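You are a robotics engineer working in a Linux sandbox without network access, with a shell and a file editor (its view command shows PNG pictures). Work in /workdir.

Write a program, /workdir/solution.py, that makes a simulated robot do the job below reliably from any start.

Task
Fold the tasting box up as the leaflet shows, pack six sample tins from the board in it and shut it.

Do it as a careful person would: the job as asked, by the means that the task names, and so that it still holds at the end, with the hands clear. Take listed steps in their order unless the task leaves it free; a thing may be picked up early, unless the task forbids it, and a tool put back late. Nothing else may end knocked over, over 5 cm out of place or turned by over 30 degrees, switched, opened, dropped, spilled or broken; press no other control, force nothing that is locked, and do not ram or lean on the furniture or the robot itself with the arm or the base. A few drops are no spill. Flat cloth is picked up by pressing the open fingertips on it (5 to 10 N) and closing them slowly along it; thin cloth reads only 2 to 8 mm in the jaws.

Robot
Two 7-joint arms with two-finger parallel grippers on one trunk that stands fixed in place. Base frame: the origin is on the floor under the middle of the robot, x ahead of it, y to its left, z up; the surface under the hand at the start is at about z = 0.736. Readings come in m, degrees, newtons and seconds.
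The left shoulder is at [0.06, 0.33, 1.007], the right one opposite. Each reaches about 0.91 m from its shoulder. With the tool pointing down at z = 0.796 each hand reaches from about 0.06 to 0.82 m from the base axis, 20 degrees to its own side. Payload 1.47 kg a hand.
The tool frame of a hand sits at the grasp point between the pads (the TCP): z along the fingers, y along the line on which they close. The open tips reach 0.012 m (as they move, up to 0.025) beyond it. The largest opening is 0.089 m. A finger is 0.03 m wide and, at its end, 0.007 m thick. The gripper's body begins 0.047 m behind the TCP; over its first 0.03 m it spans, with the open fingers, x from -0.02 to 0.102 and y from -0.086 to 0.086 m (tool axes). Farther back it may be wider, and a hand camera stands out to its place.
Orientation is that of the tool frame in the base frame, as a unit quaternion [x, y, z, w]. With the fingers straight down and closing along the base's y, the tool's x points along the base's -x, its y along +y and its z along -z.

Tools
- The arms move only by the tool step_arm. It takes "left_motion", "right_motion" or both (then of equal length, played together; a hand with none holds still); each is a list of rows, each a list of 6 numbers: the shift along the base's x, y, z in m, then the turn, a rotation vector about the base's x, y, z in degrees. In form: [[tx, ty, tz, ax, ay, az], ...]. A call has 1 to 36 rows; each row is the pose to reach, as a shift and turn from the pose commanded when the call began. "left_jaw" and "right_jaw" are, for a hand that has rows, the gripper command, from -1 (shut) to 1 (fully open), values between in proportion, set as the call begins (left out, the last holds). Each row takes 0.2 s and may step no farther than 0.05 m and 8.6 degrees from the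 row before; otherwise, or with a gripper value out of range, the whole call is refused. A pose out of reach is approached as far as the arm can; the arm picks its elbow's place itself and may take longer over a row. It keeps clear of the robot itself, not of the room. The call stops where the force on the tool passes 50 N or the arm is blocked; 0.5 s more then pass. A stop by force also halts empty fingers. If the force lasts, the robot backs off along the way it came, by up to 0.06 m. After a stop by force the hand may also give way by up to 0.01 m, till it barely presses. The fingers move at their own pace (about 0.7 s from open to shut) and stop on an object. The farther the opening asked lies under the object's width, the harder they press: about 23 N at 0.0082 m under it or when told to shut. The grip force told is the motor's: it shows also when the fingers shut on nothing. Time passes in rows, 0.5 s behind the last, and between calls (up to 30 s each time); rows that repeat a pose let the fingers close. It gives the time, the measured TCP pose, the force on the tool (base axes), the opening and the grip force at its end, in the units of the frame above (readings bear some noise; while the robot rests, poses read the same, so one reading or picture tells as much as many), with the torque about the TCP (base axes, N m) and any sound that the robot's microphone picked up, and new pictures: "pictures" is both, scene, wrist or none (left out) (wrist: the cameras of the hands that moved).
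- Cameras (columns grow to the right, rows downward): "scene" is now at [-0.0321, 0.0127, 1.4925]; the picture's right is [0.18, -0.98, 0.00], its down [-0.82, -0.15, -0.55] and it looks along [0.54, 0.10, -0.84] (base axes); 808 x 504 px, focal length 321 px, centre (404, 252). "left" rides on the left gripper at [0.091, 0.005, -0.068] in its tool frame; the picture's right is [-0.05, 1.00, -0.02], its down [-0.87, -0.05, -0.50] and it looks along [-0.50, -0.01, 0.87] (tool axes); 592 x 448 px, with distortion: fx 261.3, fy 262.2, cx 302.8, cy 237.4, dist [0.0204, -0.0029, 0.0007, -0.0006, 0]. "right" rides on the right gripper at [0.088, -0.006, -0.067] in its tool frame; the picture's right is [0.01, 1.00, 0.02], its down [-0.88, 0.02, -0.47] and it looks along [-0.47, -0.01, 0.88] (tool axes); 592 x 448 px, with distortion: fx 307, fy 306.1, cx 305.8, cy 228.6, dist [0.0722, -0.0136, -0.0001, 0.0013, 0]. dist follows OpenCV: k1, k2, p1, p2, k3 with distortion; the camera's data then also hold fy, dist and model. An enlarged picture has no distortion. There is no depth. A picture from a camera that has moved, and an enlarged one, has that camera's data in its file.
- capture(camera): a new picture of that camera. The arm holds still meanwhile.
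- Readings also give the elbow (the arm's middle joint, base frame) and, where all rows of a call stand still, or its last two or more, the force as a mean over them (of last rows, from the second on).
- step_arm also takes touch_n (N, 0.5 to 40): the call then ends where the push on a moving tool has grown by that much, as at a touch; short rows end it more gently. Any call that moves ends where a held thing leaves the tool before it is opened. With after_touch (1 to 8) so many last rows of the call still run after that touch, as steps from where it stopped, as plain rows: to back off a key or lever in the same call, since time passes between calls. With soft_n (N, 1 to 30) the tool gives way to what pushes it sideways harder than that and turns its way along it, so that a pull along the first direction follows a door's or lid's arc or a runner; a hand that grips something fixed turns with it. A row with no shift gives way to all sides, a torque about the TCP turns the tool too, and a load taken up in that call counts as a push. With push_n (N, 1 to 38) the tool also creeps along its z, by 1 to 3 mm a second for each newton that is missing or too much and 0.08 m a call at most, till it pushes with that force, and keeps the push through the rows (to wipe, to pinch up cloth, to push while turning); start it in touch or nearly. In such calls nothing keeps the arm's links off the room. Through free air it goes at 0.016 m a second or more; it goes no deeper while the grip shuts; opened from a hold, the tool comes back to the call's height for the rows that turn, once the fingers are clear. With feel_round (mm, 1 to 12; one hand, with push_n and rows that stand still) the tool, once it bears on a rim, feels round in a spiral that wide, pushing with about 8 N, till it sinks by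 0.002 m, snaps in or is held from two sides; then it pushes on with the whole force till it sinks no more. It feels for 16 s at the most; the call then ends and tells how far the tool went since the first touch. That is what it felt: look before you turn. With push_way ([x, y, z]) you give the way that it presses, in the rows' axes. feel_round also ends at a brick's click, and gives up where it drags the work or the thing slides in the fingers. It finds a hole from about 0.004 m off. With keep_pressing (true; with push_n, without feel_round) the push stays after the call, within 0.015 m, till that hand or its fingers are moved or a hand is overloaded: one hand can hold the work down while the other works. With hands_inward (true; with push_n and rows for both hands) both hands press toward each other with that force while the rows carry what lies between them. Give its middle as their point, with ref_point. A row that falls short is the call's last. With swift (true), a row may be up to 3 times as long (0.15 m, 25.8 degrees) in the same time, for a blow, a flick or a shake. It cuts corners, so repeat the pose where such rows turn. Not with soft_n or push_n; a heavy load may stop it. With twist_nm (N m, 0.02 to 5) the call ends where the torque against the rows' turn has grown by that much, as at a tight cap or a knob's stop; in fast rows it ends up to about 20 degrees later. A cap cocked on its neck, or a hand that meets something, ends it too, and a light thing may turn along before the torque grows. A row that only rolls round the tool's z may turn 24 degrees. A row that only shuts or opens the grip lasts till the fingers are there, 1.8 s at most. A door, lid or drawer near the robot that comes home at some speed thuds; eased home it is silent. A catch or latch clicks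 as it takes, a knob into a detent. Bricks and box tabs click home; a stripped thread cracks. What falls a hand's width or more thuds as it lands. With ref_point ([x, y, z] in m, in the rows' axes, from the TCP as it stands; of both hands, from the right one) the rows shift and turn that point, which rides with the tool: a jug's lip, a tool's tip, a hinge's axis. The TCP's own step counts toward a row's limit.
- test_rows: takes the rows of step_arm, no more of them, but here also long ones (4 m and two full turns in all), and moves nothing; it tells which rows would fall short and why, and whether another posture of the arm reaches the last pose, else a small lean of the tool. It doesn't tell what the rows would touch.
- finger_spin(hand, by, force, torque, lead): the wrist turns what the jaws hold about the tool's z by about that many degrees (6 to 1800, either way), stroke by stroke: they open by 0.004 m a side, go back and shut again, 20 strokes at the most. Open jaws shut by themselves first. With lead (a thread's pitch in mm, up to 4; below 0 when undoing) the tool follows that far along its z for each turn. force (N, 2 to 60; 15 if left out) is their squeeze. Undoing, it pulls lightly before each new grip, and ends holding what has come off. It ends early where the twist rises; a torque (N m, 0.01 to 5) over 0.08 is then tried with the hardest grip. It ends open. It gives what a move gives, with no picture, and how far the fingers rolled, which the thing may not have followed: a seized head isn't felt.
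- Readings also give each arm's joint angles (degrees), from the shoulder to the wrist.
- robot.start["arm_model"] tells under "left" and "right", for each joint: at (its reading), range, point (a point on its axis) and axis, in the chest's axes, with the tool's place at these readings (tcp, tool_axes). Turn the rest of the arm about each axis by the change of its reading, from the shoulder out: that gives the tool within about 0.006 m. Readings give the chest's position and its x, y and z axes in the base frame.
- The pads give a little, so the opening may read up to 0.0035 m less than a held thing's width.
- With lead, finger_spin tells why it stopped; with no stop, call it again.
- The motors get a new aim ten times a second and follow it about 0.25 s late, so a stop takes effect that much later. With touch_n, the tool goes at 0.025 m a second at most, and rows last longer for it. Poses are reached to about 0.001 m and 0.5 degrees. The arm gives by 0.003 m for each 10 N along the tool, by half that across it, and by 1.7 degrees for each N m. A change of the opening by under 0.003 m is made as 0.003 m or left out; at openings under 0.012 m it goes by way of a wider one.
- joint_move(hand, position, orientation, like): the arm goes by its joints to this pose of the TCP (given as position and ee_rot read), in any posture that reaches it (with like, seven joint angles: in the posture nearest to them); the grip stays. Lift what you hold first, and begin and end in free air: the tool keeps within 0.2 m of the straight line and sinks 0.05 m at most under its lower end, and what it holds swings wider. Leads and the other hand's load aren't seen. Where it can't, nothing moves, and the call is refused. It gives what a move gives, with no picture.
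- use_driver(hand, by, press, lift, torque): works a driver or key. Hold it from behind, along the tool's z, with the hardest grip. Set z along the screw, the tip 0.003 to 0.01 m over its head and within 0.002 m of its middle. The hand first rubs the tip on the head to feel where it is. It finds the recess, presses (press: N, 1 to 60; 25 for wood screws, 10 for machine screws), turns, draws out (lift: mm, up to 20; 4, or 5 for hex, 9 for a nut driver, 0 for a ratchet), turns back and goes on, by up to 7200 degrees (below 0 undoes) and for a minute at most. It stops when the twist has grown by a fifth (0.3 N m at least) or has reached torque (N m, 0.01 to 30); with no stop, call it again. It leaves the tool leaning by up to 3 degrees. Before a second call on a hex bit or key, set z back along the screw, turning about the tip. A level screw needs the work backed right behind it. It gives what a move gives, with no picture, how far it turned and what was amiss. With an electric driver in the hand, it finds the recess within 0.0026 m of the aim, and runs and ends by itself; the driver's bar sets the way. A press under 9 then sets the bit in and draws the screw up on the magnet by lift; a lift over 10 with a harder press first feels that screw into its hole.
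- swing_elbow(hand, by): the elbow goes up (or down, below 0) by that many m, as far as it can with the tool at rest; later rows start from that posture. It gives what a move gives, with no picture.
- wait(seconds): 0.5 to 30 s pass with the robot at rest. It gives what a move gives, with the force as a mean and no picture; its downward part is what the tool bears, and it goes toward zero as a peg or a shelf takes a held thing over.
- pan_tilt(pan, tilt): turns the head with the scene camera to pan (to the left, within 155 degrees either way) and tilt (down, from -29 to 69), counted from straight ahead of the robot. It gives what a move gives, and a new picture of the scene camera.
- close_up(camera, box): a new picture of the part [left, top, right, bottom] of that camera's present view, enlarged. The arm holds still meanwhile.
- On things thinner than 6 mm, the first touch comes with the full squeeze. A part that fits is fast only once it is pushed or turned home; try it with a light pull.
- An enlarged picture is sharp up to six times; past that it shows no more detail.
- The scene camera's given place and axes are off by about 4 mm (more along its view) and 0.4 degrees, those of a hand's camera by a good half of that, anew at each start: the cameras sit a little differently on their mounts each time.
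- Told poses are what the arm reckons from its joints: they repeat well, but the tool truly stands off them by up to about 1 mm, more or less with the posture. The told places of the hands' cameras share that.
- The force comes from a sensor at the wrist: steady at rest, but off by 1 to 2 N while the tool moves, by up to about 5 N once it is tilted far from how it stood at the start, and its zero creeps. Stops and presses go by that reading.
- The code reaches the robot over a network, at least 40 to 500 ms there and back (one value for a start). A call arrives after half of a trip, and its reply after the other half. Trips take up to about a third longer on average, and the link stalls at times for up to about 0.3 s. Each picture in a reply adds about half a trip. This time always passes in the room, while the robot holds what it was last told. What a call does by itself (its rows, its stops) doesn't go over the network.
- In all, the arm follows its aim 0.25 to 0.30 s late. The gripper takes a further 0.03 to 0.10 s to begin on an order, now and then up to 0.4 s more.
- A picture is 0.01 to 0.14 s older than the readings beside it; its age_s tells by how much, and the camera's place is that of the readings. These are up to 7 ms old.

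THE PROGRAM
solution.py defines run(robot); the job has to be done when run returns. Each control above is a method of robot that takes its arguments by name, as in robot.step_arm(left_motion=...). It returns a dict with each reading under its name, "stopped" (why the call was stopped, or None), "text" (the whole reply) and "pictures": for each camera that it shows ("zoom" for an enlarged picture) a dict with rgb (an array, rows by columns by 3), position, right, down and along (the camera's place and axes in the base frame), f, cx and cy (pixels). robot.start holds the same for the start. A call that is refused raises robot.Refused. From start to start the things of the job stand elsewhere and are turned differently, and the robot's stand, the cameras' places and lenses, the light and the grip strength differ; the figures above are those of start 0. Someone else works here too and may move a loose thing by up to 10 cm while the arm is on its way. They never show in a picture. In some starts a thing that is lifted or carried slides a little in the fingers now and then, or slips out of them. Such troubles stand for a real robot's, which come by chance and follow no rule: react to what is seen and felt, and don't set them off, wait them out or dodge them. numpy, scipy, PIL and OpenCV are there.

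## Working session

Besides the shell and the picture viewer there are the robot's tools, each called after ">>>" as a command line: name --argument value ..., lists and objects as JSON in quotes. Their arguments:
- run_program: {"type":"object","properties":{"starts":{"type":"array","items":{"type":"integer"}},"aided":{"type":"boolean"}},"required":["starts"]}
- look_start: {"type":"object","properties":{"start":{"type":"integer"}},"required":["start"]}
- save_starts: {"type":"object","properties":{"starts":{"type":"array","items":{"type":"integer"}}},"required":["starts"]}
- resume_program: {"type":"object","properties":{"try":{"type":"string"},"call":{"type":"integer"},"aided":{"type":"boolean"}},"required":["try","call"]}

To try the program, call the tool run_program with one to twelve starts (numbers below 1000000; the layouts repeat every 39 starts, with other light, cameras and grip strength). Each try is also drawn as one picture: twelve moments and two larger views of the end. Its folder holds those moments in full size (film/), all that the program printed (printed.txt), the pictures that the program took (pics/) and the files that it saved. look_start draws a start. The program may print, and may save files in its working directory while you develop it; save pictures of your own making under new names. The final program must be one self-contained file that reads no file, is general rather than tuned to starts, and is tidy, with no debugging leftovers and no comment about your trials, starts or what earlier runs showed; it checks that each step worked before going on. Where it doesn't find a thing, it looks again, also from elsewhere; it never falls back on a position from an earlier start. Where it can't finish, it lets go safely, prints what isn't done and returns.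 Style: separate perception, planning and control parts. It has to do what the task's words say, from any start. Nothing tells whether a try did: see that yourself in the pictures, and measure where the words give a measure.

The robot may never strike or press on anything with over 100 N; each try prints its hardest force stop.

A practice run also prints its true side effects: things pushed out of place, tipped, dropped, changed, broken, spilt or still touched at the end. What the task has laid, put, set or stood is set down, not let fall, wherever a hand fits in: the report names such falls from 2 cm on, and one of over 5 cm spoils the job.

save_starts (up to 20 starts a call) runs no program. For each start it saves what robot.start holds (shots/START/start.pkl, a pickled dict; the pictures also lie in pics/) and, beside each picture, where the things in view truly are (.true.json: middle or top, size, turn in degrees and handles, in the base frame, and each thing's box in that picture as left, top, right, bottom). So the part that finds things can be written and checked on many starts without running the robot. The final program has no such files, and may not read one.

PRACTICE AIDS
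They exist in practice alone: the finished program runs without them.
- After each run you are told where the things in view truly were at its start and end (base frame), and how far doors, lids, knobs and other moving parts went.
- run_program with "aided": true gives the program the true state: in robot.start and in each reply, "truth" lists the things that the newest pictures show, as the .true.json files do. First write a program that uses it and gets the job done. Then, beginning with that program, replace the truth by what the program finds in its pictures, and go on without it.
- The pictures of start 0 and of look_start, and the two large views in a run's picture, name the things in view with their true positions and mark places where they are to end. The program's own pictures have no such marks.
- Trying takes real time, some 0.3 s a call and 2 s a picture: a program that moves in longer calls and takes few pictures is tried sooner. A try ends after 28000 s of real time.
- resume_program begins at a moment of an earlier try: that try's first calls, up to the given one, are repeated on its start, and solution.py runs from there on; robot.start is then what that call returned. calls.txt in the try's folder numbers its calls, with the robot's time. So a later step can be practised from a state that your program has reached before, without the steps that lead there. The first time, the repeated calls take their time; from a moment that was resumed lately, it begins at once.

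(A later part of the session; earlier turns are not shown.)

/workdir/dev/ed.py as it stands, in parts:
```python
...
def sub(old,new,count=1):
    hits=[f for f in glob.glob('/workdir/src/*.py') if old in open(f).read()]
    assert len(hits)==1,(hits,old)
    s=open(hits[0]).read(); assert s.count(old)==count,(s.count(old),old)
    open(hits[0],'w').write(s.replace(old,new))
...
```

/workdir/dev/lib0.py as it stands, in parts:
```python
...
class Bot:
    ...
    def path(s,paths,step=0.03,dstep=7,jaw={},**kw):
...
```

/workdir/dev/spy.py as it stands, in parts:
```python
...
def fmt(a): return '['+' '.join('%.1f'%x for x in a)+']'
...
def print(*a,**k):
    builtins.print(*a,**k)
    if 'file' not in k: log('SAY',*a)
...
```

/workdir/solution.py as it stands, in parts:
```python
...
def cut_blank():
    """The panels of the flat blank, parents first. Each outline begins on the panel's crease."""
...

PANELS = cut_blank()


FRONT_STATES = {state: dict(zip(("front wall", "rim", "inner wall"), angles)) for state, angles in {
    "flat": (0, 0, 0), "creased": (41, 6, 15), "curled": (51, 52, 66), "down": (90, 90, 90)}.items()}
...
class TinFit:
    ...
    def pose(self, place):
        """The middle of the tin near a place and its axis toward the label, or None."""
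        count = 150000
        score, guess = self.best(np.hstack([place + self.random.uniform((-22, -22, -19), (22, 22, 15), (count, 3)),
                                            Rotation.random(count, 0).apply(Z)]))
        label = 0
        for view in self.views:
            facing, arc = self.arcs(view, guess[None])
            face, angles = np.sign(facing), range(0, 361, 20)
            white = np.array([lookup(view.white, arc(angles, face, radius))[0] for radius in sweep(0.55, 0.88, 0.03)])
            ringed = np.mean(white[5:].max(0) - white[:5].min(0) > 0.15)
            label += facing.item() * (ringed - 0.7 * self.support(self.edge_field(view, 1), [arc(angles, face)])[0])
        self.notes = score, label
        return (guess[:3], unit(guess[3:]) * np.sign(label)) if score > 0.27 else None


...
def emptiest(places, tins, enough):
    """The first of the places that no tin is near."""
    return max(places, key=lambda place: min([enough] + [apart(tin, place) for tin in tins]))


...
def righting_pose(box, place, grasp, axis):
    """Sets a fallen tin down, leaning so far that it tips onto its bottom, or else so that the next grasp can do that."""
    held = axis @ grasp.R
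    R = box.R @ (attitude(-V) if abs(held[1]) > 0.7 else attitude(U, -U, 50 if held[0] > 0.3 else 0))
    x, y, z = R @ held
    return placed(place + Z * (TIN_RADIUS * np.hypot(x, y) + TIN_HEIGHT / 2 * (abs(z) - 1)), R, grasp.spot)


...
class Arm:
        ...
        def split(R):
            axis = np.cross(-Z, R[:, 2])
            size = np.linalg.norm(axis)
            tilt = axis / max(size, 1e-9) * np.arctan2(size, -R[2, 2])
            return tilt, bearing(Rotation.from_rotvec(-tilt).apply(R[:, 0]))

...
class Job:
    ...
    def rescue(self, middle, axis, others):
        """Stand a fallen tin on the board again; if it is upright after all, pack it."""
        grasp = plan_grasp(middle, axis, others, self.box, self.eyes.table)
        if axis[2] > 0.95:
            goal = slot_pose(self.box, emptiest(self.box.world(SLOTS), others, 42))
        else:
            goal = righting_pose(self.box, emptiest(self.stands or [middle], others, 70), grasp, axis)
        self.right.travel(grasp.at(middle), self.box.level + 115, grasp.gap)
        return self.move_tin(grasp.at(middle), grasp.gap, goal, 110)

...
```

```bash
cd /workdir && cat src/c_planning.py src/c_ways.py; cat dev/build.sh
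```

```text
# ======================================================================================
# Planning: where the box is to lie
# ======================================================================================

SHOULDERS = {1: np.array([60, 330, 1007.0]), -1: np.array([60, -330, 1007.0])}
WRIST_REACH = 700
WRIST_NEAREST_X = 235

Needs = namedtuple("Needs", "left_wrist right_wrist clear supported")


def border(*corners):
    """Closely spaced points round a polygon."""
    corners = np.array(corners, float)
    return np.vstack([np.linspace(a, b, int(np.linalg.norm(b - a) / 25) + 1, endpoint=False)
                      for a, b in zip(corners, np.roll(corners, -1, 0))])


BLANK_RIM = border(*mirrored((-172, 82), (-124, 134), (224, 122), (286, 66)))
TRAY_RIM = border(*mirrored((-71, 88), (123, 88), (150, 122), (224, 122), (286, 66)))

TRAY_WORK = Needs(left_wrist=mirrored((12, 198), (215, 120)),
                  right_wrist=[(-52, 10), *mirrored((-165, 125), (-230, 120))],
                  clear=np.vstack([BLANK_RIM, BLANK_RIM / 2, border((-197, -20), (-197, 50)), border((-40, -180), (110, -180))]),
                  supported=[(12, 145), (-185, 35), (200, 60)])
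LID_WORK = Needs(left_wrist=mirrored((197, 185), (350, 25)),
                 right_wrist=mirrored((31, 40)),
                 clear=np.vstack([TRAY_RIM, TRAY_RIM / 2, border((-95, -45), (-95, 25)), border((150, -170), (300, -170))]),
                 supported=[(197, 132), (-60, 75), (300, 25)])


def spread(poses, points):
    """Points of the box frame for each of many (x, y, yaw) poses of the box."""
    places = (poses[:, :2] @ (1, 1j))[:, None] + np.exp(1j * np.radians(poses[:, 2:])) * (np.asarray(points) @ (1, 1j))
    return np.stack([places.real, places.imag], -1)


def reach_margin(wrists, side):
    spare = WRIST_REACH - np.linalg.norm(wrists - SHOULDERS[side][:2], axis=-1)
    return np.minimum(spare, wrists[..., 0] - WRIST_NEAREST_X)


def margins(poses, needs, table):
    """For each pose of the box, the least room to spare while the work is done there."""
    return np.nan_to_num(np.hstack([reach_margin(spread(poses, needs.left_wrist), 1),
                                    reach_margin(spread(poses, needs.right_wrist), -1),
                                    TABLE.at(table.clear, spread(poses, needs.clear)),
                                    TABLE.at(table.inside, spread(poses, needs.supported))]), nan=-999).min(1)


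def better_place(box, needs, table, slack):
    """The (x, y, yaw) to which the box should go for the work, or None if that gains no more than the slack."""
    poses = np.vstack([[*box.origin[:2], box.yaw], np.mgrid[380:640:6, 0:420:6, 55:101:5].reshape(3, -1).T])
    margin = np.concatenate([margins(part, needs, table) for part in np.array_split(poses, 8)])
    merit = np.minimum(margin, 25) - 0.2 * np.abs(poses[:, 2] - 85) - 0.01 * np.linalg.norm(poses[:, :2] - (480, 130), axis=1)
    best = merit[1:].argmax() + 1
    if margin[best] < -25:
        raise Failure("there is no room to work on the box")
    return None if 52 < box.yaw < 103 and margin[0] > min(margin[best], 18) - slack else poses[best]


class Grip(namedtuple("Grip", "side spot may_lean")):
    """Where a hand takes hold to slide the box."""

    def lean(self, distance):
        """How far the hand leans toward its shoulder at this distance from it: for reach, yet with the wrist bent."""
        return np.interp(distance, [230, 780], [-18, 33]) * self.may_lean


DRAG_SPOTS = {-1: {"floor": (0, 0), "inner wall": (-138, 0), "left front ear": (-92, 78), "right front ear": (-92, -78)},
              1: {"tuck": (258, 0), "left wing": (203, 85), "right wing": (203, -85), "left back ear": (90, 85)}}

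Slide = namedtuple("Slide", "grips frames cost")


def distance_to_arm(points, wrists, side):
    arm, points = wrists - SHOULDERS[side][:2], points - SHOULDERS[side][:2]
    share = np.clip((points * arm).sum(1) / (arm * arm).sum(1), 0, 1)
    return np.linalg.norm(points - share[:, None] * arm, axis=1)


def plan_slide(box, goal, grips, table):
    """How the box gets to the goal clear of other things, with the grips in reach and the arms apart."""
    start = np.array([*box.origin[:2], box.yaw])
    rim = TRAY_RIM if box.has_tray else BLANK_RIM

    def poses(detour):
        corners = [start, start + (*detour[:2], 0), goal + (*detour[2:], 0), goal]
        return np.vstack([np.linspace(a, b, count + 1)[1:] for a, b, count in zip(corners, corners[1:], (3, 20, 3))])

    def cost(detour):
        path, wrists = poses(detour), {}
        outline = spread(path, rim)
        spare = [TABLE.at(table.clear, outline).min(1) - 25, TABLE.at(table.inside, outline).min(1) + 50,
                 outline[..., 0].min(1) - 190]
        for grip in grips:
            tip = spread(path, [grip.spot])[:, 0]
            away = tip - SHOULDERS[grip.side][:2]
            distance = np.linalg.norm(away, axis=1, keepdims=True)
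            wrists[grip.side] = tip - 272 * sin(grip.lean(distance)) * away / distance
            spare += [2 * (reach_margin(wrists[grip.side], grip.side) - 15), 2 * (TABLE.at(table.inside, tip) - 40)]
        spare += [distance_to_arm(wrists[-side], wrists[side], side) - 180 for side in wrists if -side in wrists]
        return (np.minimum(np.nan_to_num(spare, nan=-200), 0) ** 2).sum() + 0.02 * detour @ detour

    detour = np.zeros(4)
    if np.linalg.norm((goal - start) * (1, 1, 4)) > 60:
        detour = optimize.minimize(cost, detour, method="Powell", options={"direc": 20 * np.eye(4), "xtol": 0.05, "ftol": 0.01}).x
    path = np.vstack([start, poses(detour)])
    gone = np.append(0, np.linalg.norm(np.diff(path, axis=0) * (1, 1, 4), axis=1).cumsum())
    path = np.transpose([np.interp(sweep(0, gone[-1], 16), gone, values) for values in path.T])
    return Slide(grips, [Frame((x, y, box.level), yaw) for x, y, yaw in path], cost(detour))


def plan_drag(box, goal, table):
    """A slide with both hands on panels that lie flat. Small panels far apart turn the blank best."""
    flat = [name for name, slab in zip(PANELS, box.slabs()) if slab[:, 2].max() < box.level + 8]
    choices = [[Grip(side, spot, True) for name, spot in DRAG_SPOTS[side].items() if name in flat] for side in (-1, 1)]
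    return min((plan_slide(box, goal, grips, table) for grips in product(*choices)),
               key=lambda slide: slide.cost - 10 * np.linalg.norm(np.subtract(*[grip.spot for grip in slide.grips])))


# ======================================================================================
# Planning: the hands' ways, in the box frame
# ======================================================================================

SHUT_TIP = np.array([0, 0, tip_reach(0)])
EDGE_GAP, HOOK_GAP, ROLL_GAP, REROLL_GAP, LOCK_GAP, STRADDLE_GAP = 58, 34, 34, 52, 40, 70
FRONT_V = 10
FRONT_WALL, BACK_WALL = Flap(-69, FRONT_V, -U, 48.3), Flap(69, 0, U, 48.3)
LID_LENGTH = 127.7


def placed(point, R, spot=SHUT_TIP):
    """The tool pose with attitude R that puts a spot of the tool on a point."""
    return Pose(np.asarray(point, float) - R @ spot, R)


def raised(pose, height):
    return Pose(pose.p + height * Z, pose.R)


def against(point, way, R, off=0):
    """Shut fingers that push the given way on the card at a point of its middle plane."""
    reach = ((finger_points(0) - SHUT_TIP) @ R.T @ way).max()
    return placed(point - way * (reach + CARD / 2 + off), R)


def standby_pose(box, side):
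    return placed(np.array((40, 340, 130) if side > 0 else (20, -260, 130)) @ box.R, attitude(-V))


def hold_pose(side, u, v, lean):
    """Shut fingers on the flat card, with the hand leant toward its own end of the box."""
    R = attitude(V if v > 0 else -V, side * U, lean)
    return placed((u, v, CARD), R, lowest_spot(R, 0))


def drag_pose(frame, grip):
    """Shut fingers on the flat card, with the hand leant toward its shoulder."""
    point = np.array([*grip.spot, CARD])
    away = (point - frame.local(SHOULDERS[grip.side])) * (1, 1, 0)
    R = attitude(away, -away, grip.lean(np.linalg.norm(away)))
    return placed(point, R, lowest_spot(R, 0))


def pinch_pose(v):
    """The fingers on both sides of the finished front wall."""
    return placed((-66, v, 16), attitude(-V))


def hook_attitude(flap, lean):
    return attitude(U if abs(flap.out @ V) > 0.5 else -V, flap.out, lean)


def edge_pose(flap, angle, depth, height):
    """The outer finger's pad pressed on a flap's cut edge, its tip this high over the table at angle 0.

    The arm gives far more across than upward, so the depth is taken almost level.
    """
    R = hook_attitude(flap, 4)
    point = flap.crease + flap.length * flap.ray(angle) - depth * flap.ray(angle / 3) + (height - 1) * flap.ray(angle + 90)
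    return placed(point, R, pad_spot(R, flap.out, EDGE_GAP))


def push_pose(flap, angle, lean, depth=0):
    """The outer finger's pad behind a raised flap, reaching a little way past its edge."""
    R = hook_attitude(flap, lean)
    point = (flap.crease + (flap.length - depth) * flap.ray(angle) + CARD / 2 * flap.ray(angle - 90)
             - 10 * flap.ray(max(angle, 90 - lean)))
    return placed(point, R, pad_spot(R, flap.out, HOOK_GAP))


def rest_angle(peak):
    """Where a crease springs back to."""
    return 0.57 * (peak - 13)


def bend_way(flap, peak):
    """Down behind a flap that was lifted and let go, staying clear of the table, and over with it to the peak."""
    low = np.degrees(np.arcsin(13.6 / flap.length))
    catch = [(40, -18), (low + 8, -12), (low, -8), (low, -3), (low, 1), (low + 2, 3)]
    return ([push_pose(flap, angle, 16, depth) for angle, depth in catch]
            + [push_pose(flap, a, np.interp(a, [20, 50, 120], [16, 8, 4]), np.interp(a, [50, 90], [4, 0]))
               for a in sweep(low + 7, peak, 8)])


def ease_way(flap, peak):
    """Back with the flap from its peak, and off it."""
    end = rest_angle(peak) - 14
    return [push_pose(flap, a, 4, np.interp(a, [end, end + 40], [-14, 0])) for a in sweep(peak - 15, end, 18)]


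def ear_pose(sign, end, angle):
    """Shut fingers behind an ear. They push low down, or the side would tilt and jam the ear on the floor."""
    crease = np.array([65.5 * end, 86.5 * sign, 11 if end > 0 else 14])
    ray, way = (end * U * cos(a) - sign * V * sin(a) for a in (angle, angle + 90))
    return against(crease + 45 * ray, way, attitude(U, end * U, 15 if end > 0 else 27))


def nudge_way(sign):
    """Shut fingers set a side exactly upright."""
    steps = [(108, 64), (108, 34), (98, 34), (92, 34), (88, 34), (84.5, 34), (84.5, 34), (84.5, 34), (98, 34)]
    R = attitude(U, (10 if sign > 0 else -2) * V - 30 * U, 31)
    return [against(np.array([-35, sign * v, z]), -sign * V, R) for v, z in steps]


def front_up_way():
    """Behind the lifted front flap, up with all of it to crease the front wall, and back."""
    flap = Flap(-69, FRONT_V, -U, 98)
    steps = [(26, 10, -7), (16, 18, -17), (8.8, 18, -12), (8.8, 18, -4), (8.8, 18, 1), (9.5, 18, 4),
             *[(a, np.interp(a, [20, 60, 90], [18, 6, 14]), 5) for a in sweep(11, 104, 6)]]
    back = [*[(a, np.interp(a, [60, 90], [0, 14]), 3) for a in sweep(92, 45, 12)], (45, 0, -18)]
    return [push_pose(flap, *step) for step in steps], [push_pose(flap, *step) for step in back]


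def inner_pad_pose(u, z, lean, gap):
    R = attitude(-V, -U, lean)
    return placed((u, FRONT_V, z), R, pad_spot(R, U, gap))


def roll_pose(wall, bend, lean):
    """The inner fingertip on the inner wall. It presses close to the rim, or the rim's own crease might not give."""
    flap, R = FRONT_WALL, attitude(-V, -U, lean)
    spot, points = pad_spot(R, U, ROLL_GAP), finger_points(ROLL_GAP)
    finger = (points[points[:, 1] * spot[1] > 0] - spot) @ R.T
    slope = max(wall + bend, 90 - lean)
    way = flap.ray(slope + 90)
    edge = flap.crease + flap.length * flap.ray(wall) + 6.3 * flap.ray(wall + 0.7 * bend) + 45 * flap.ray(wall + bend)
    overlap = np.interp(wall + bend, [70, 110], [18, 29])
    return placed(edge - overlap * flap.ray(slope) - way * ((finger @ way).max() + 0.5), R, spot)


def roll_way():
    """Raise the front wall by the inner wall, then curl that over it."""
    return ([roll_pose(a, np.interp(a, [40, 60], [18, 35]), np.interp(a, [30, 85], [15, 42])) for a in sweep(30, 90, 7)]
            + [roll_pose(90, bend, 42) for bend in sweep(42, 130, 7)])


def reroll_way():
    """The outer finger raises a front wall whose inner wall is already curled over."""
    steps = [(-85, 62, 42), (-55, 65, 42), (-34, 67, 42), (-32, 55, 40), (-34, 42, 38)]
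    return [inner_pad_pose(*step, REROLL_GAP) for step in steps]


def lock_way():
    """The fingers go down on both sides of the curled wall."""
    return [inner_pad_pose(*step, LOCK_GAP) for step in ((-36, 38, 25), (-32, 32, 10), (-32, 24, 0), (-32, 6, 0))]


def wing_pose(angle):
    """The fingers on both sides of the lid's left wing, with the back wall raised by the angle."""
    swing = turn(-V, angle)
    return placed(BACK_WALL.crease + swing @ ((178, 79.5, 21) - BACK_WALL.crease), swing @ turn(U, 4) @ attitude(-U, U, 49))


def lid_end(wall, lid):
    return BACK_WALL.crease + BACK_WALL.length * BACK_WALL.ray(wall) + LID_LENGTH * BACK_WALL.ray(wall + lid)


def lid_pose(wall, lid, along, lean=45, off=0):
    """Shut fingers on the outside of the lid, this far along it."""
    slope = max(wall + lid, 90 - lean)
    point = lid_end(wall, lid) - (LID_LENGTH - along) * BACK_WALL.ray(slope)
    return against(point, BACK_WALL.ray(slope + 90), attitude(-V, U, lean), off)


def lid_up_way(last):
    """From beyond the lid's end in under it, and up with it till the back wall stands at the last angle."""
    return ([lid_pose(20, 0, 127, off=25), lid_pose(13, 0, 127, off=15)]
            + [lid_pose(a, np.interp(a, [25, 45], [0, 9]), 105) for a in sweep(13, last, 7)])


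def straddle_pose(lid, off=0):
    """One finger behind the back wall, so that the box cannot slide off, and one on the lid."""
    lean = np.interp(lid, [58, 90], [40, 25])
    R, u = attitude(-V, U, lean), 70.5 + off - STRADDLE_GAP * cos(lean)
    return placed((u, 0, 49.8 + ((69 - u) * cos(lid) + CARD / 2) / sin(lid)), R, pad_spot(R, -U, STRADDLE_GAP))


def front_tip_pose(u, z):
    """Shut fingers, slanting in from the front, with their lower corner at this place."""
    R = attitude(-V, -U, 47)
    return placed((u, 0, z), R, lowest_spot(R, 0))


def tuck_pose(lid, tuck):
    """Shut fingers on the face of the lid's front flap, above the front wall."""
    R, hinge = attitude(-V, -U, 45), lid_end(90, lid)
    ray, way = BACK_WALL.ray(90 + lid + tuck), BACK_WALL.ray(180 + lid + tuck)
    points = finger_points(0)
    return placed(hinge + min(30, hinge[2] - 64) * ray - CARD / 2 * way, R, points[(points @ R.T @ way).argmax()] * (0, 1, 1))


# ======================================================================================
# Planning: the tins
# ======================================================================================

SLOTS = [np.array([u, v, CARD + TIN_HEIGHT / 2]) for u in (29, -25) for v in (-51, 51, 0)]
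BY_WALL, BY_FACES = (tip_reach(38) - 5) * Z, (tip_reach(21) + 4) * Z


class Grasp(namedtuple("Grasp", "R spot gap")):
    """The hand's attitude in the room, the place of the tin's middle in the tool frame, and the opening before."""

    def at(self, middle):
        return placed(middle, self.R, self.spot)


def in_reach(tin):
    return reach_margin(tin[:2], -1) > -30


def looks_round(box, place):
    """Fingertip points and camera sides, in the box frame, for looks at a place from three sides."""
    away = unit((place - SHOULDERS[-1]) * (1, 1, 0))
    point = place + 85 * Z + away * min(0, WRIST_REACH - apart(place, SHOULDERS[-1]))
    return [(box.local(point), turn(Z, yaw - box.yaw) @ away) for yaw in (-120, 0, 120)]


def emptiest(places, tins, enough):
    """The first of the places that no tin is near."""
    return max(places, key=lambda place: min([enough] + [apart(tin, place) for tin in tins]))


def plan_grasp(middle, axis, others, box, table):
    """The grasp that leaves the hand most room. With the camera on the label's side, it can also right the tin."""
    on_board = middle[2] > box.level + 17 and not box.holds(middle)
    if abs(axis[2]) > 0.95:
        ways = [turn(Z, yaw) @ U for yaw in range(-90, 90, 10)]
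        grasps = [Grasp(attitude(way, way, 25 if on_board and axis[2] < 0 else 0), BY_WALL, 56) for way in ways]
    else:
        ways = [axis * (1, 1, 0), -axis * (1, 1, 0)]
        grasps = ([Grasp(attitude(way), BY_WALL + (shift, 0, 3), 56) for way in ways for shift in (0, 8, -8)]
                  + [Grasp(attitude(np.cross(Z, way)), BY_FACES, 38) for way in ways if abs(axis[2]) < 0.4])

    def merit(grasp):
        p, R = grasp.at(middle)
        fingers, (u, v, z) = p + finger_points(grasp.gap) @ R.T, box.local(p + R @ (112, 0, -50))
        low = fingers[:, 2].min()
        room = [15, (box.beyond_walls(fingers) * np.sign(box.beyond_walls(middle))).min() - 4,
                reach_margin((p - 247 * R[:, 2])[:2], -1) + 35,
                max(abs(v) - 115, -90 - u, z - max(55, u - 50)),
                abs(wrap(bearing(R[:, 0]) - bearing(SHOULDERS[-1] - p))) - 10,
                *[apart(finger, tin) - TIN_RADIUS for finger in fingers for tin in others if tin[2] + TIN_HEIGHT / 2 > low]]
        if low < box.level + BOARD_HEIGHT and not box.holds(middle):
            room.append(TABLE.at(table.clear, fingers).min())
        return min(room) + 12 * (R[:, 0] @ axis > 0.3 and min(room) > 1) - 0.02 * abs(wrap(bearing(R[:, 0]) + 45))

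    return max(grasps, key=merit)


def slot_pose(box, slot):
    """The jaws stand diagonally in the box, where there is room for them between the tins."""
    return placed(slot, box.R @ attitude(-U - V), BY_WALL)


def righting_pose(box, place, grasp, axis):
    """Sets a fallen tin down, leaning so far that it tips onto its bottom, or else so that the next grasp can do that."""
    held = axis @ grasp.R
    R = box.R @ (attitude(-V) if abs(held[1]) > 0.7 else attitude(U, -U, 50 if held[0] > 0.3 else 0))
    x, y, z = R @ held
    return placed(place + Z * (TIN_RADIUS * np.hypot(x, y) + TIN_HEIGHT / 2 * (abs(z) - 1)), R, grasp.spot)


#!/bin/bash
# build.sh [last step] [retry 0/1] [run dir, first step]   |  build.sh final
cd /workdir; cat src/a_geometry.py src/b_perception.py src/c_planning.py src/c_ways.py src/d_control.py src/e_job.py > solution.py; cp solution.py dev/full.py
if [ "$1" != final ]; then
  st="(0,None)"; [ -n "$3" ] && st=$(grep "^([0-9]*, ($4," runs/$3/states.txt | tail -1) && echo "resume $(ls -d runs/$3) at call $(echo $st | cut -d, -f1 | tr -d '(')"
  echo -e "\n\nLAST=${1:-99}; RETRY=${2:-0}; FIRST,STATE=$st" >> solution.py; cat dev/spy.py >> solution.py
fi
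cp solution.py bak/$(date +%d_%H%M%S).py; python3 -m py_compile solution.py || echo SYNTAX ERROR; date
```

```bash
cd /workdir && cat dev/ed.py && cat dev/spy.py && python3 -m pyflakes --version; python3 -m pycodestyle --version
```

```text
import glob
def sub(old,new,count=1):
    hits=[f for f in glob.glob('/workdir/src/*.py') if old in open(f).read()]
    assert len(hits)==1,(hits,old)
    s=open(hits[0]).read(); assert s.count(old)==count,(s.count(old),old)
    open(hits[0],'w').write(s.replace(old,new))
def between(first,after,new):
    """replace from the start of `first` up to the start of `after`"""
    hits=[f for f in glob.glob('/workdir/src/*.py') if first in open(f).read()]
    assert len(hits)==1,(hits,first)
    s=open(hits[0]).read(); assert s.count(first)==1,first
    i=s.index(first); j=s.index(after,i+1) if after else len(s)
    open(hits[0],'w').write(s[:i]+new+s[j:])


# ---------------- dev only
import pickle,time,traceback
np.set_printoptions(suppress=True,precision=1,linewidth=170)
SHORT={'left side':'Ls','right side':'Rs','left front ear':'Lfe','right front ear':'Rfe','left back ear':'Lbe','right back ear':'Rbe','front wall':'fw','wall top':'top','inner wall':'in','back wall':'bw','lid':'lid','left lid wing':'Lw','right lid wing':'Rw','lid flap':'tuck'}
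def fmt(a): return '['+' '.join('%.1f'%x for x in a)+']'
class Spy:
    def __init__(s,robot):
        s._r=robot; s.truth={}; s.shown={}; s.clock=0; s.Refused=robot.Refused; s.n=FIRST; s.job=None; s.f=open('log.txt','w')
        s.start=robot.start
        if 'left_position' not in s.start: s.start=robot.wait(seconds=0.5); s.n+=1
        s._take(s.start); globals()['SPY']=s
    def _take(s,r):
        s.clock=r.get('clock',s.clock)
        for t in r.get('truth') or []: s.truth[t['name'].replace('tasting box ','')]=t
        if r.get('pictures'): s.tins=[t for t in r.get('truth') or [] if t['name']=='sample tin']
        return r
    def __getattr__(s,name):
        f=getattr(s._r,name)
        def g(**k):
            r=s._take(f(**k)); s.n+=1
            if name=='joint_move': log('JOINT MOVE',k['hand'],r[k['hand']+'_joint angles'])
            if name in('step_arm','wait'):
                extra=[l for l in r['text'].split('\n') if not l.startswith(('left_','right_','clock','chest','head','left joints','right joints','stops so far'))]
                out=[]
                for n in('left','right'):
                    if n+'_motion' in k or (name=='wait' and s.job.holding) or np.abs(np.subtract(r[n+'_position'],s.shown.get(n,r[n+'_position']))).max()>0.0015:
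                        s.shown[n]=r[n+'_position']
                        b=s.job.box; R=Rotation.from_quat(r[n+'_ee_rot']).as_matrix(); gap=r[n+'_finger_gap']*1000
                        out.append('%s%s F%s g%.0f'%(n[0].upper(),fmt(b.local(np.array(r[n+'_position'])*1000+R[:,2]*tip_reach(gap))),fmt(np.array(r[n+'_ft_force'])@b.R),gap))
                log(' ',*out,('> '+' | '.join(extra)[:200]) if extra else '')
            return r
        return g
def log(*a):
    ch=''
    for n,t in SPY.truth.items():
        if 'now' in t and abs(t['now']-SPY.shown.get(n,0))>0.7: SPY.shown[n]=t['now']; ch+=' %s=%.0f'%(SHORT.get(n,n),t['now'])
    print('%d %.0fs'%(SPY.n,SPY.clock),*a,ch,file=SPY.f,flush=True)
def err(b):
    t=SPY.truth.get('tasting box')
    return '' if not t or b is None else 'err'+fmt([*(b.origin-np.array([*t['centre'][:2],t['foot_top_z'][0]])*1000),wrap(b.yaw-t['yaw']-90)])
def spy_on(cls,name,after):
    f=getattr(cls,name)
    def g(s,*a,**k):
        r=f(s,*a,**k); after(s,r,*a); return r
    setattr(cls,name,g)
FITS=[]
def note_fit(s,r,box,*a):
    log('  fit',fmt([*r[0].origin[:2],r[0].yaw]),'q%.2f'%r[1],err(r[0]))
    FITS.append(dict(n=SPY.n,box=(box.origin,box.yaw,box.folds,box.loose),mount=s.view.mount.copy(),hiders=s.view.hiders,pos=s.view.picture['position'],cx=s.view.picture['cx']))
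    pickle.dump(FITS,open('fits.pkl','wb'))
spy_on(Outline,'fit',note_fit)
spy_on(Eyes,'best_fold',lambda s,r,box,c:log('  angle',{n:r.folds[n] for n in list(c)[0]}))
spy_on(Eyes,'calibrate',lambda s,r,*a:log('  calib',err(r[0]),fmt(r[1]),*[fmt(m*[1,1,1,10,10,10]) for m in s.mounts.values()]))
spy_on(Eyes,'tins',lambda s,r,*a:log('  tins',*[fmt(a[-1].local(t)) for t in r]))
import builtins
def print(*a,**k):
    builtins.print(*a,**k)
    if 'file' not in k: log('SAY',*a)
def run(robot):
    spy=Spy(robot); job=spy.job=Job(spy)
    steps=[s for p in job.steps().values() for s in p]; first=0
    if STATE:
        first,o,yaw,folds,loose,mounts,hold,ERR=(*STATE,[0,0,0.])[:8]; job.box=Box(o,yaw,{**job.box.folds,**folds},loose); job.gaze=job.GAZES[0]
        for m,v in zip(job.eyes.mounts.values(),mounts): m[:]=v
        if hold: job.note_hold(getattr(job,hold[0]),*hold[1:]); job.anchor=job.anchor-np.array(ERR)*(hold[0]=='left')
        job.eyes.table=Table(job.eyes.view('scene'),job.box.level); job.eyes.play=2.5; job.left.correct(np.array(ERR))
    if 'tweak' in globals(): tweak(job)
    try:
        for i,step in list(enumerate(steps))[first:LAST]:
            b=job.box; h=job.holding
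            print(repr((SPY.n,(i,b.origin.round(2).tolist(),round(float(b.yaw),2),{k:round(float(v),1) for k,v in b.folds.items() if v},b.loose,[m.round(3).tolist() for m in job.eyes.mounts.values()],h and (h[0].name,*h[1:]),job.left.error.round(2).tolist()))),file=open('states.txt','a'),flush=True)
            log('STEP',i,step[1].__name__,*[a for a in step[2:] if isinstance(a,int)])
            if RETRY or i<2: job.attempt(*step)
            else: step[1](*step[2:])
        print('done')
    except Exception as e:
        log('FAIL',traceback.format_exc()); print('FAIL',i,repr(e))
    log('END'); print(' '.join('%s=%.0f'%(SHORT.get(n,n),t['now']) for n,t in spy.truth.items() if 'now' in t))
    job.eyes.outline(job.box)
DATA=[]
def note_move(s,r,ways,*a):
    for arm in ways:
        if not r: DATA.append(dict(n=SPY.n,side=arm.side,aim=tuple(arm.aim),pose=tuple(arm.pose),F=arm.force,T=arm._read('wrist_torque'),q=arm._read('joint angles'),elbow=arm._read('elbow'),gap=arm.gap))
    pickle.dump(DATA,open('moves.pkl','wb'))
spy_on(Rig,'move',note_move)

def note_tin(kind):
    def f(s,r,*a):
        b=SPY.job.box
        pickle.dump(dict(kind=kind,views=[(v.picture,v.mount,v.hiders) for v in s.views],known=s.known,args=a[:2],truth=SPY.tins,inside=SPY.job.eyes.table.inside,box=(b.origin,b.yaw)),open('tin_%03d_%s%d.pkl'%(SPY.n,kind,s.views[0].warmth.shape[0]),'wb'))
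        if kind=='spot': log('  spot %.2f'%r[0],fmt(b.local(r[1])))
        else:
            t=min(SPY.tins,key=lambda t:apart(np.array(t['centre'])*1000,a[0]),default=None)
            log('  pose',fmt(s.notes),r and fmt(b.local(r[0]))+fmt(r[1]@b.R),'truth',t and fmt(b.local(np.array(t['centre'])*1000))+str(t['tilt']))
    return f
spy_on(Eyes,'glints',lambda s,r,*a:log('  glints',*['%.2f'%k+fmt(a[-1].local(t)[:2]) for k,t in r])); spy_on(TinFit,'pose',note_tin('pose'))
python3.13: No module named pyflakes
python3.13: No module named pycodestyle
```

```bash
cd /workdir && python3 - <<'E'
import sys; sys.path.insert(0,'/workdir/dev')
from ed import *
sub("""            goal = righting_pose(self.box, emptiest(self.stands or [middle], others, 70), grasp, axis)
""","""            stand = emptiest(self.stands or [middle], others, 70)
            self.stands.sort(key=lambda other: other is stand)
            goal = righting_pose(self.box, stand, grasp, axis)
""")
sub("        self.notes = score, label\n","")
sub("""PANELS = cut_blank()


FRONT_STATES""","""PANELS = cut_blank()
FRONT_STATES""")
s=open('dev/spy.py').read().replace("fmt(s.notes),","")
open('dev/spy.py','w').write(s)
E
dev/build.sh final; python3 - <<'E'
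import ast,re,collections
src=open('/workdir/solution.py').read(); t=ast.parse(src)
words=collections.Counter(re.findall(r'\w+',src))
for n in ast.walk(t):
    names=[]
    if isinstance(n,(ast.FunctionDef,ast.ClassDef)): names=[n.name]
    if isinstance(n,ast.Name) and isinstance(n.ctx,ast.Store): names=[n.id]
    if isinstance(n,ast.Attribute) and isinstance(n.ctx,ast.Store): names=[n.attr]
    if isinstance(n,ast.alias): names=[n.asname or n.name]
    for k in names:
        if words[k]<2: print('unused',k,n.lineno)
for f in ast.walk(t):
    if isinstance(f,ast.FunctionDef):
        loads={n.id for n in ast.walk(f) if isinstance(n,ast.Name) and isinstance(n.ctx,ast.Load)}
        stores={n.id for n in ast.walk(f) if isinstance(n,ast.Name) and isinstance(n.ctx,ast.Store)}|{a.arg for a in f.args.args}
        u=stores-loads-{'_','self'}
        if u: print(f.name,u)
L=src.split('\n'); print(len(L), collections.Counter(min(len(l)//5*5,140) for l in L if len(l)>115))
for i,l in enumerate(L):
    if l.startswith('# ====') and L[i+1].startswith('# ') and not L[i+1].startswith('# ==='): print(i, [L[i-3]=='',L[i-2]=='',L[i-1]==''],L[i+1])
E
```

```text
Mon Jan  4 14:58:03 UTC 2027
unused run 1771
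1783 Counter({120: 25, 115: 23, 125: 13, 130: 4})
15 [False, False, True] # Geometry
230 [False, True, True] # Perception
676 [False, True, True] # Planning: where the box is to lie
797 [False, True, True] # Planning: the hands' ways, in the box frame
989 [False, True, True] # Planning: the tins
1060 [False, True, True] # Control: the arms
1244 [False, True, True] # Control: the job
```

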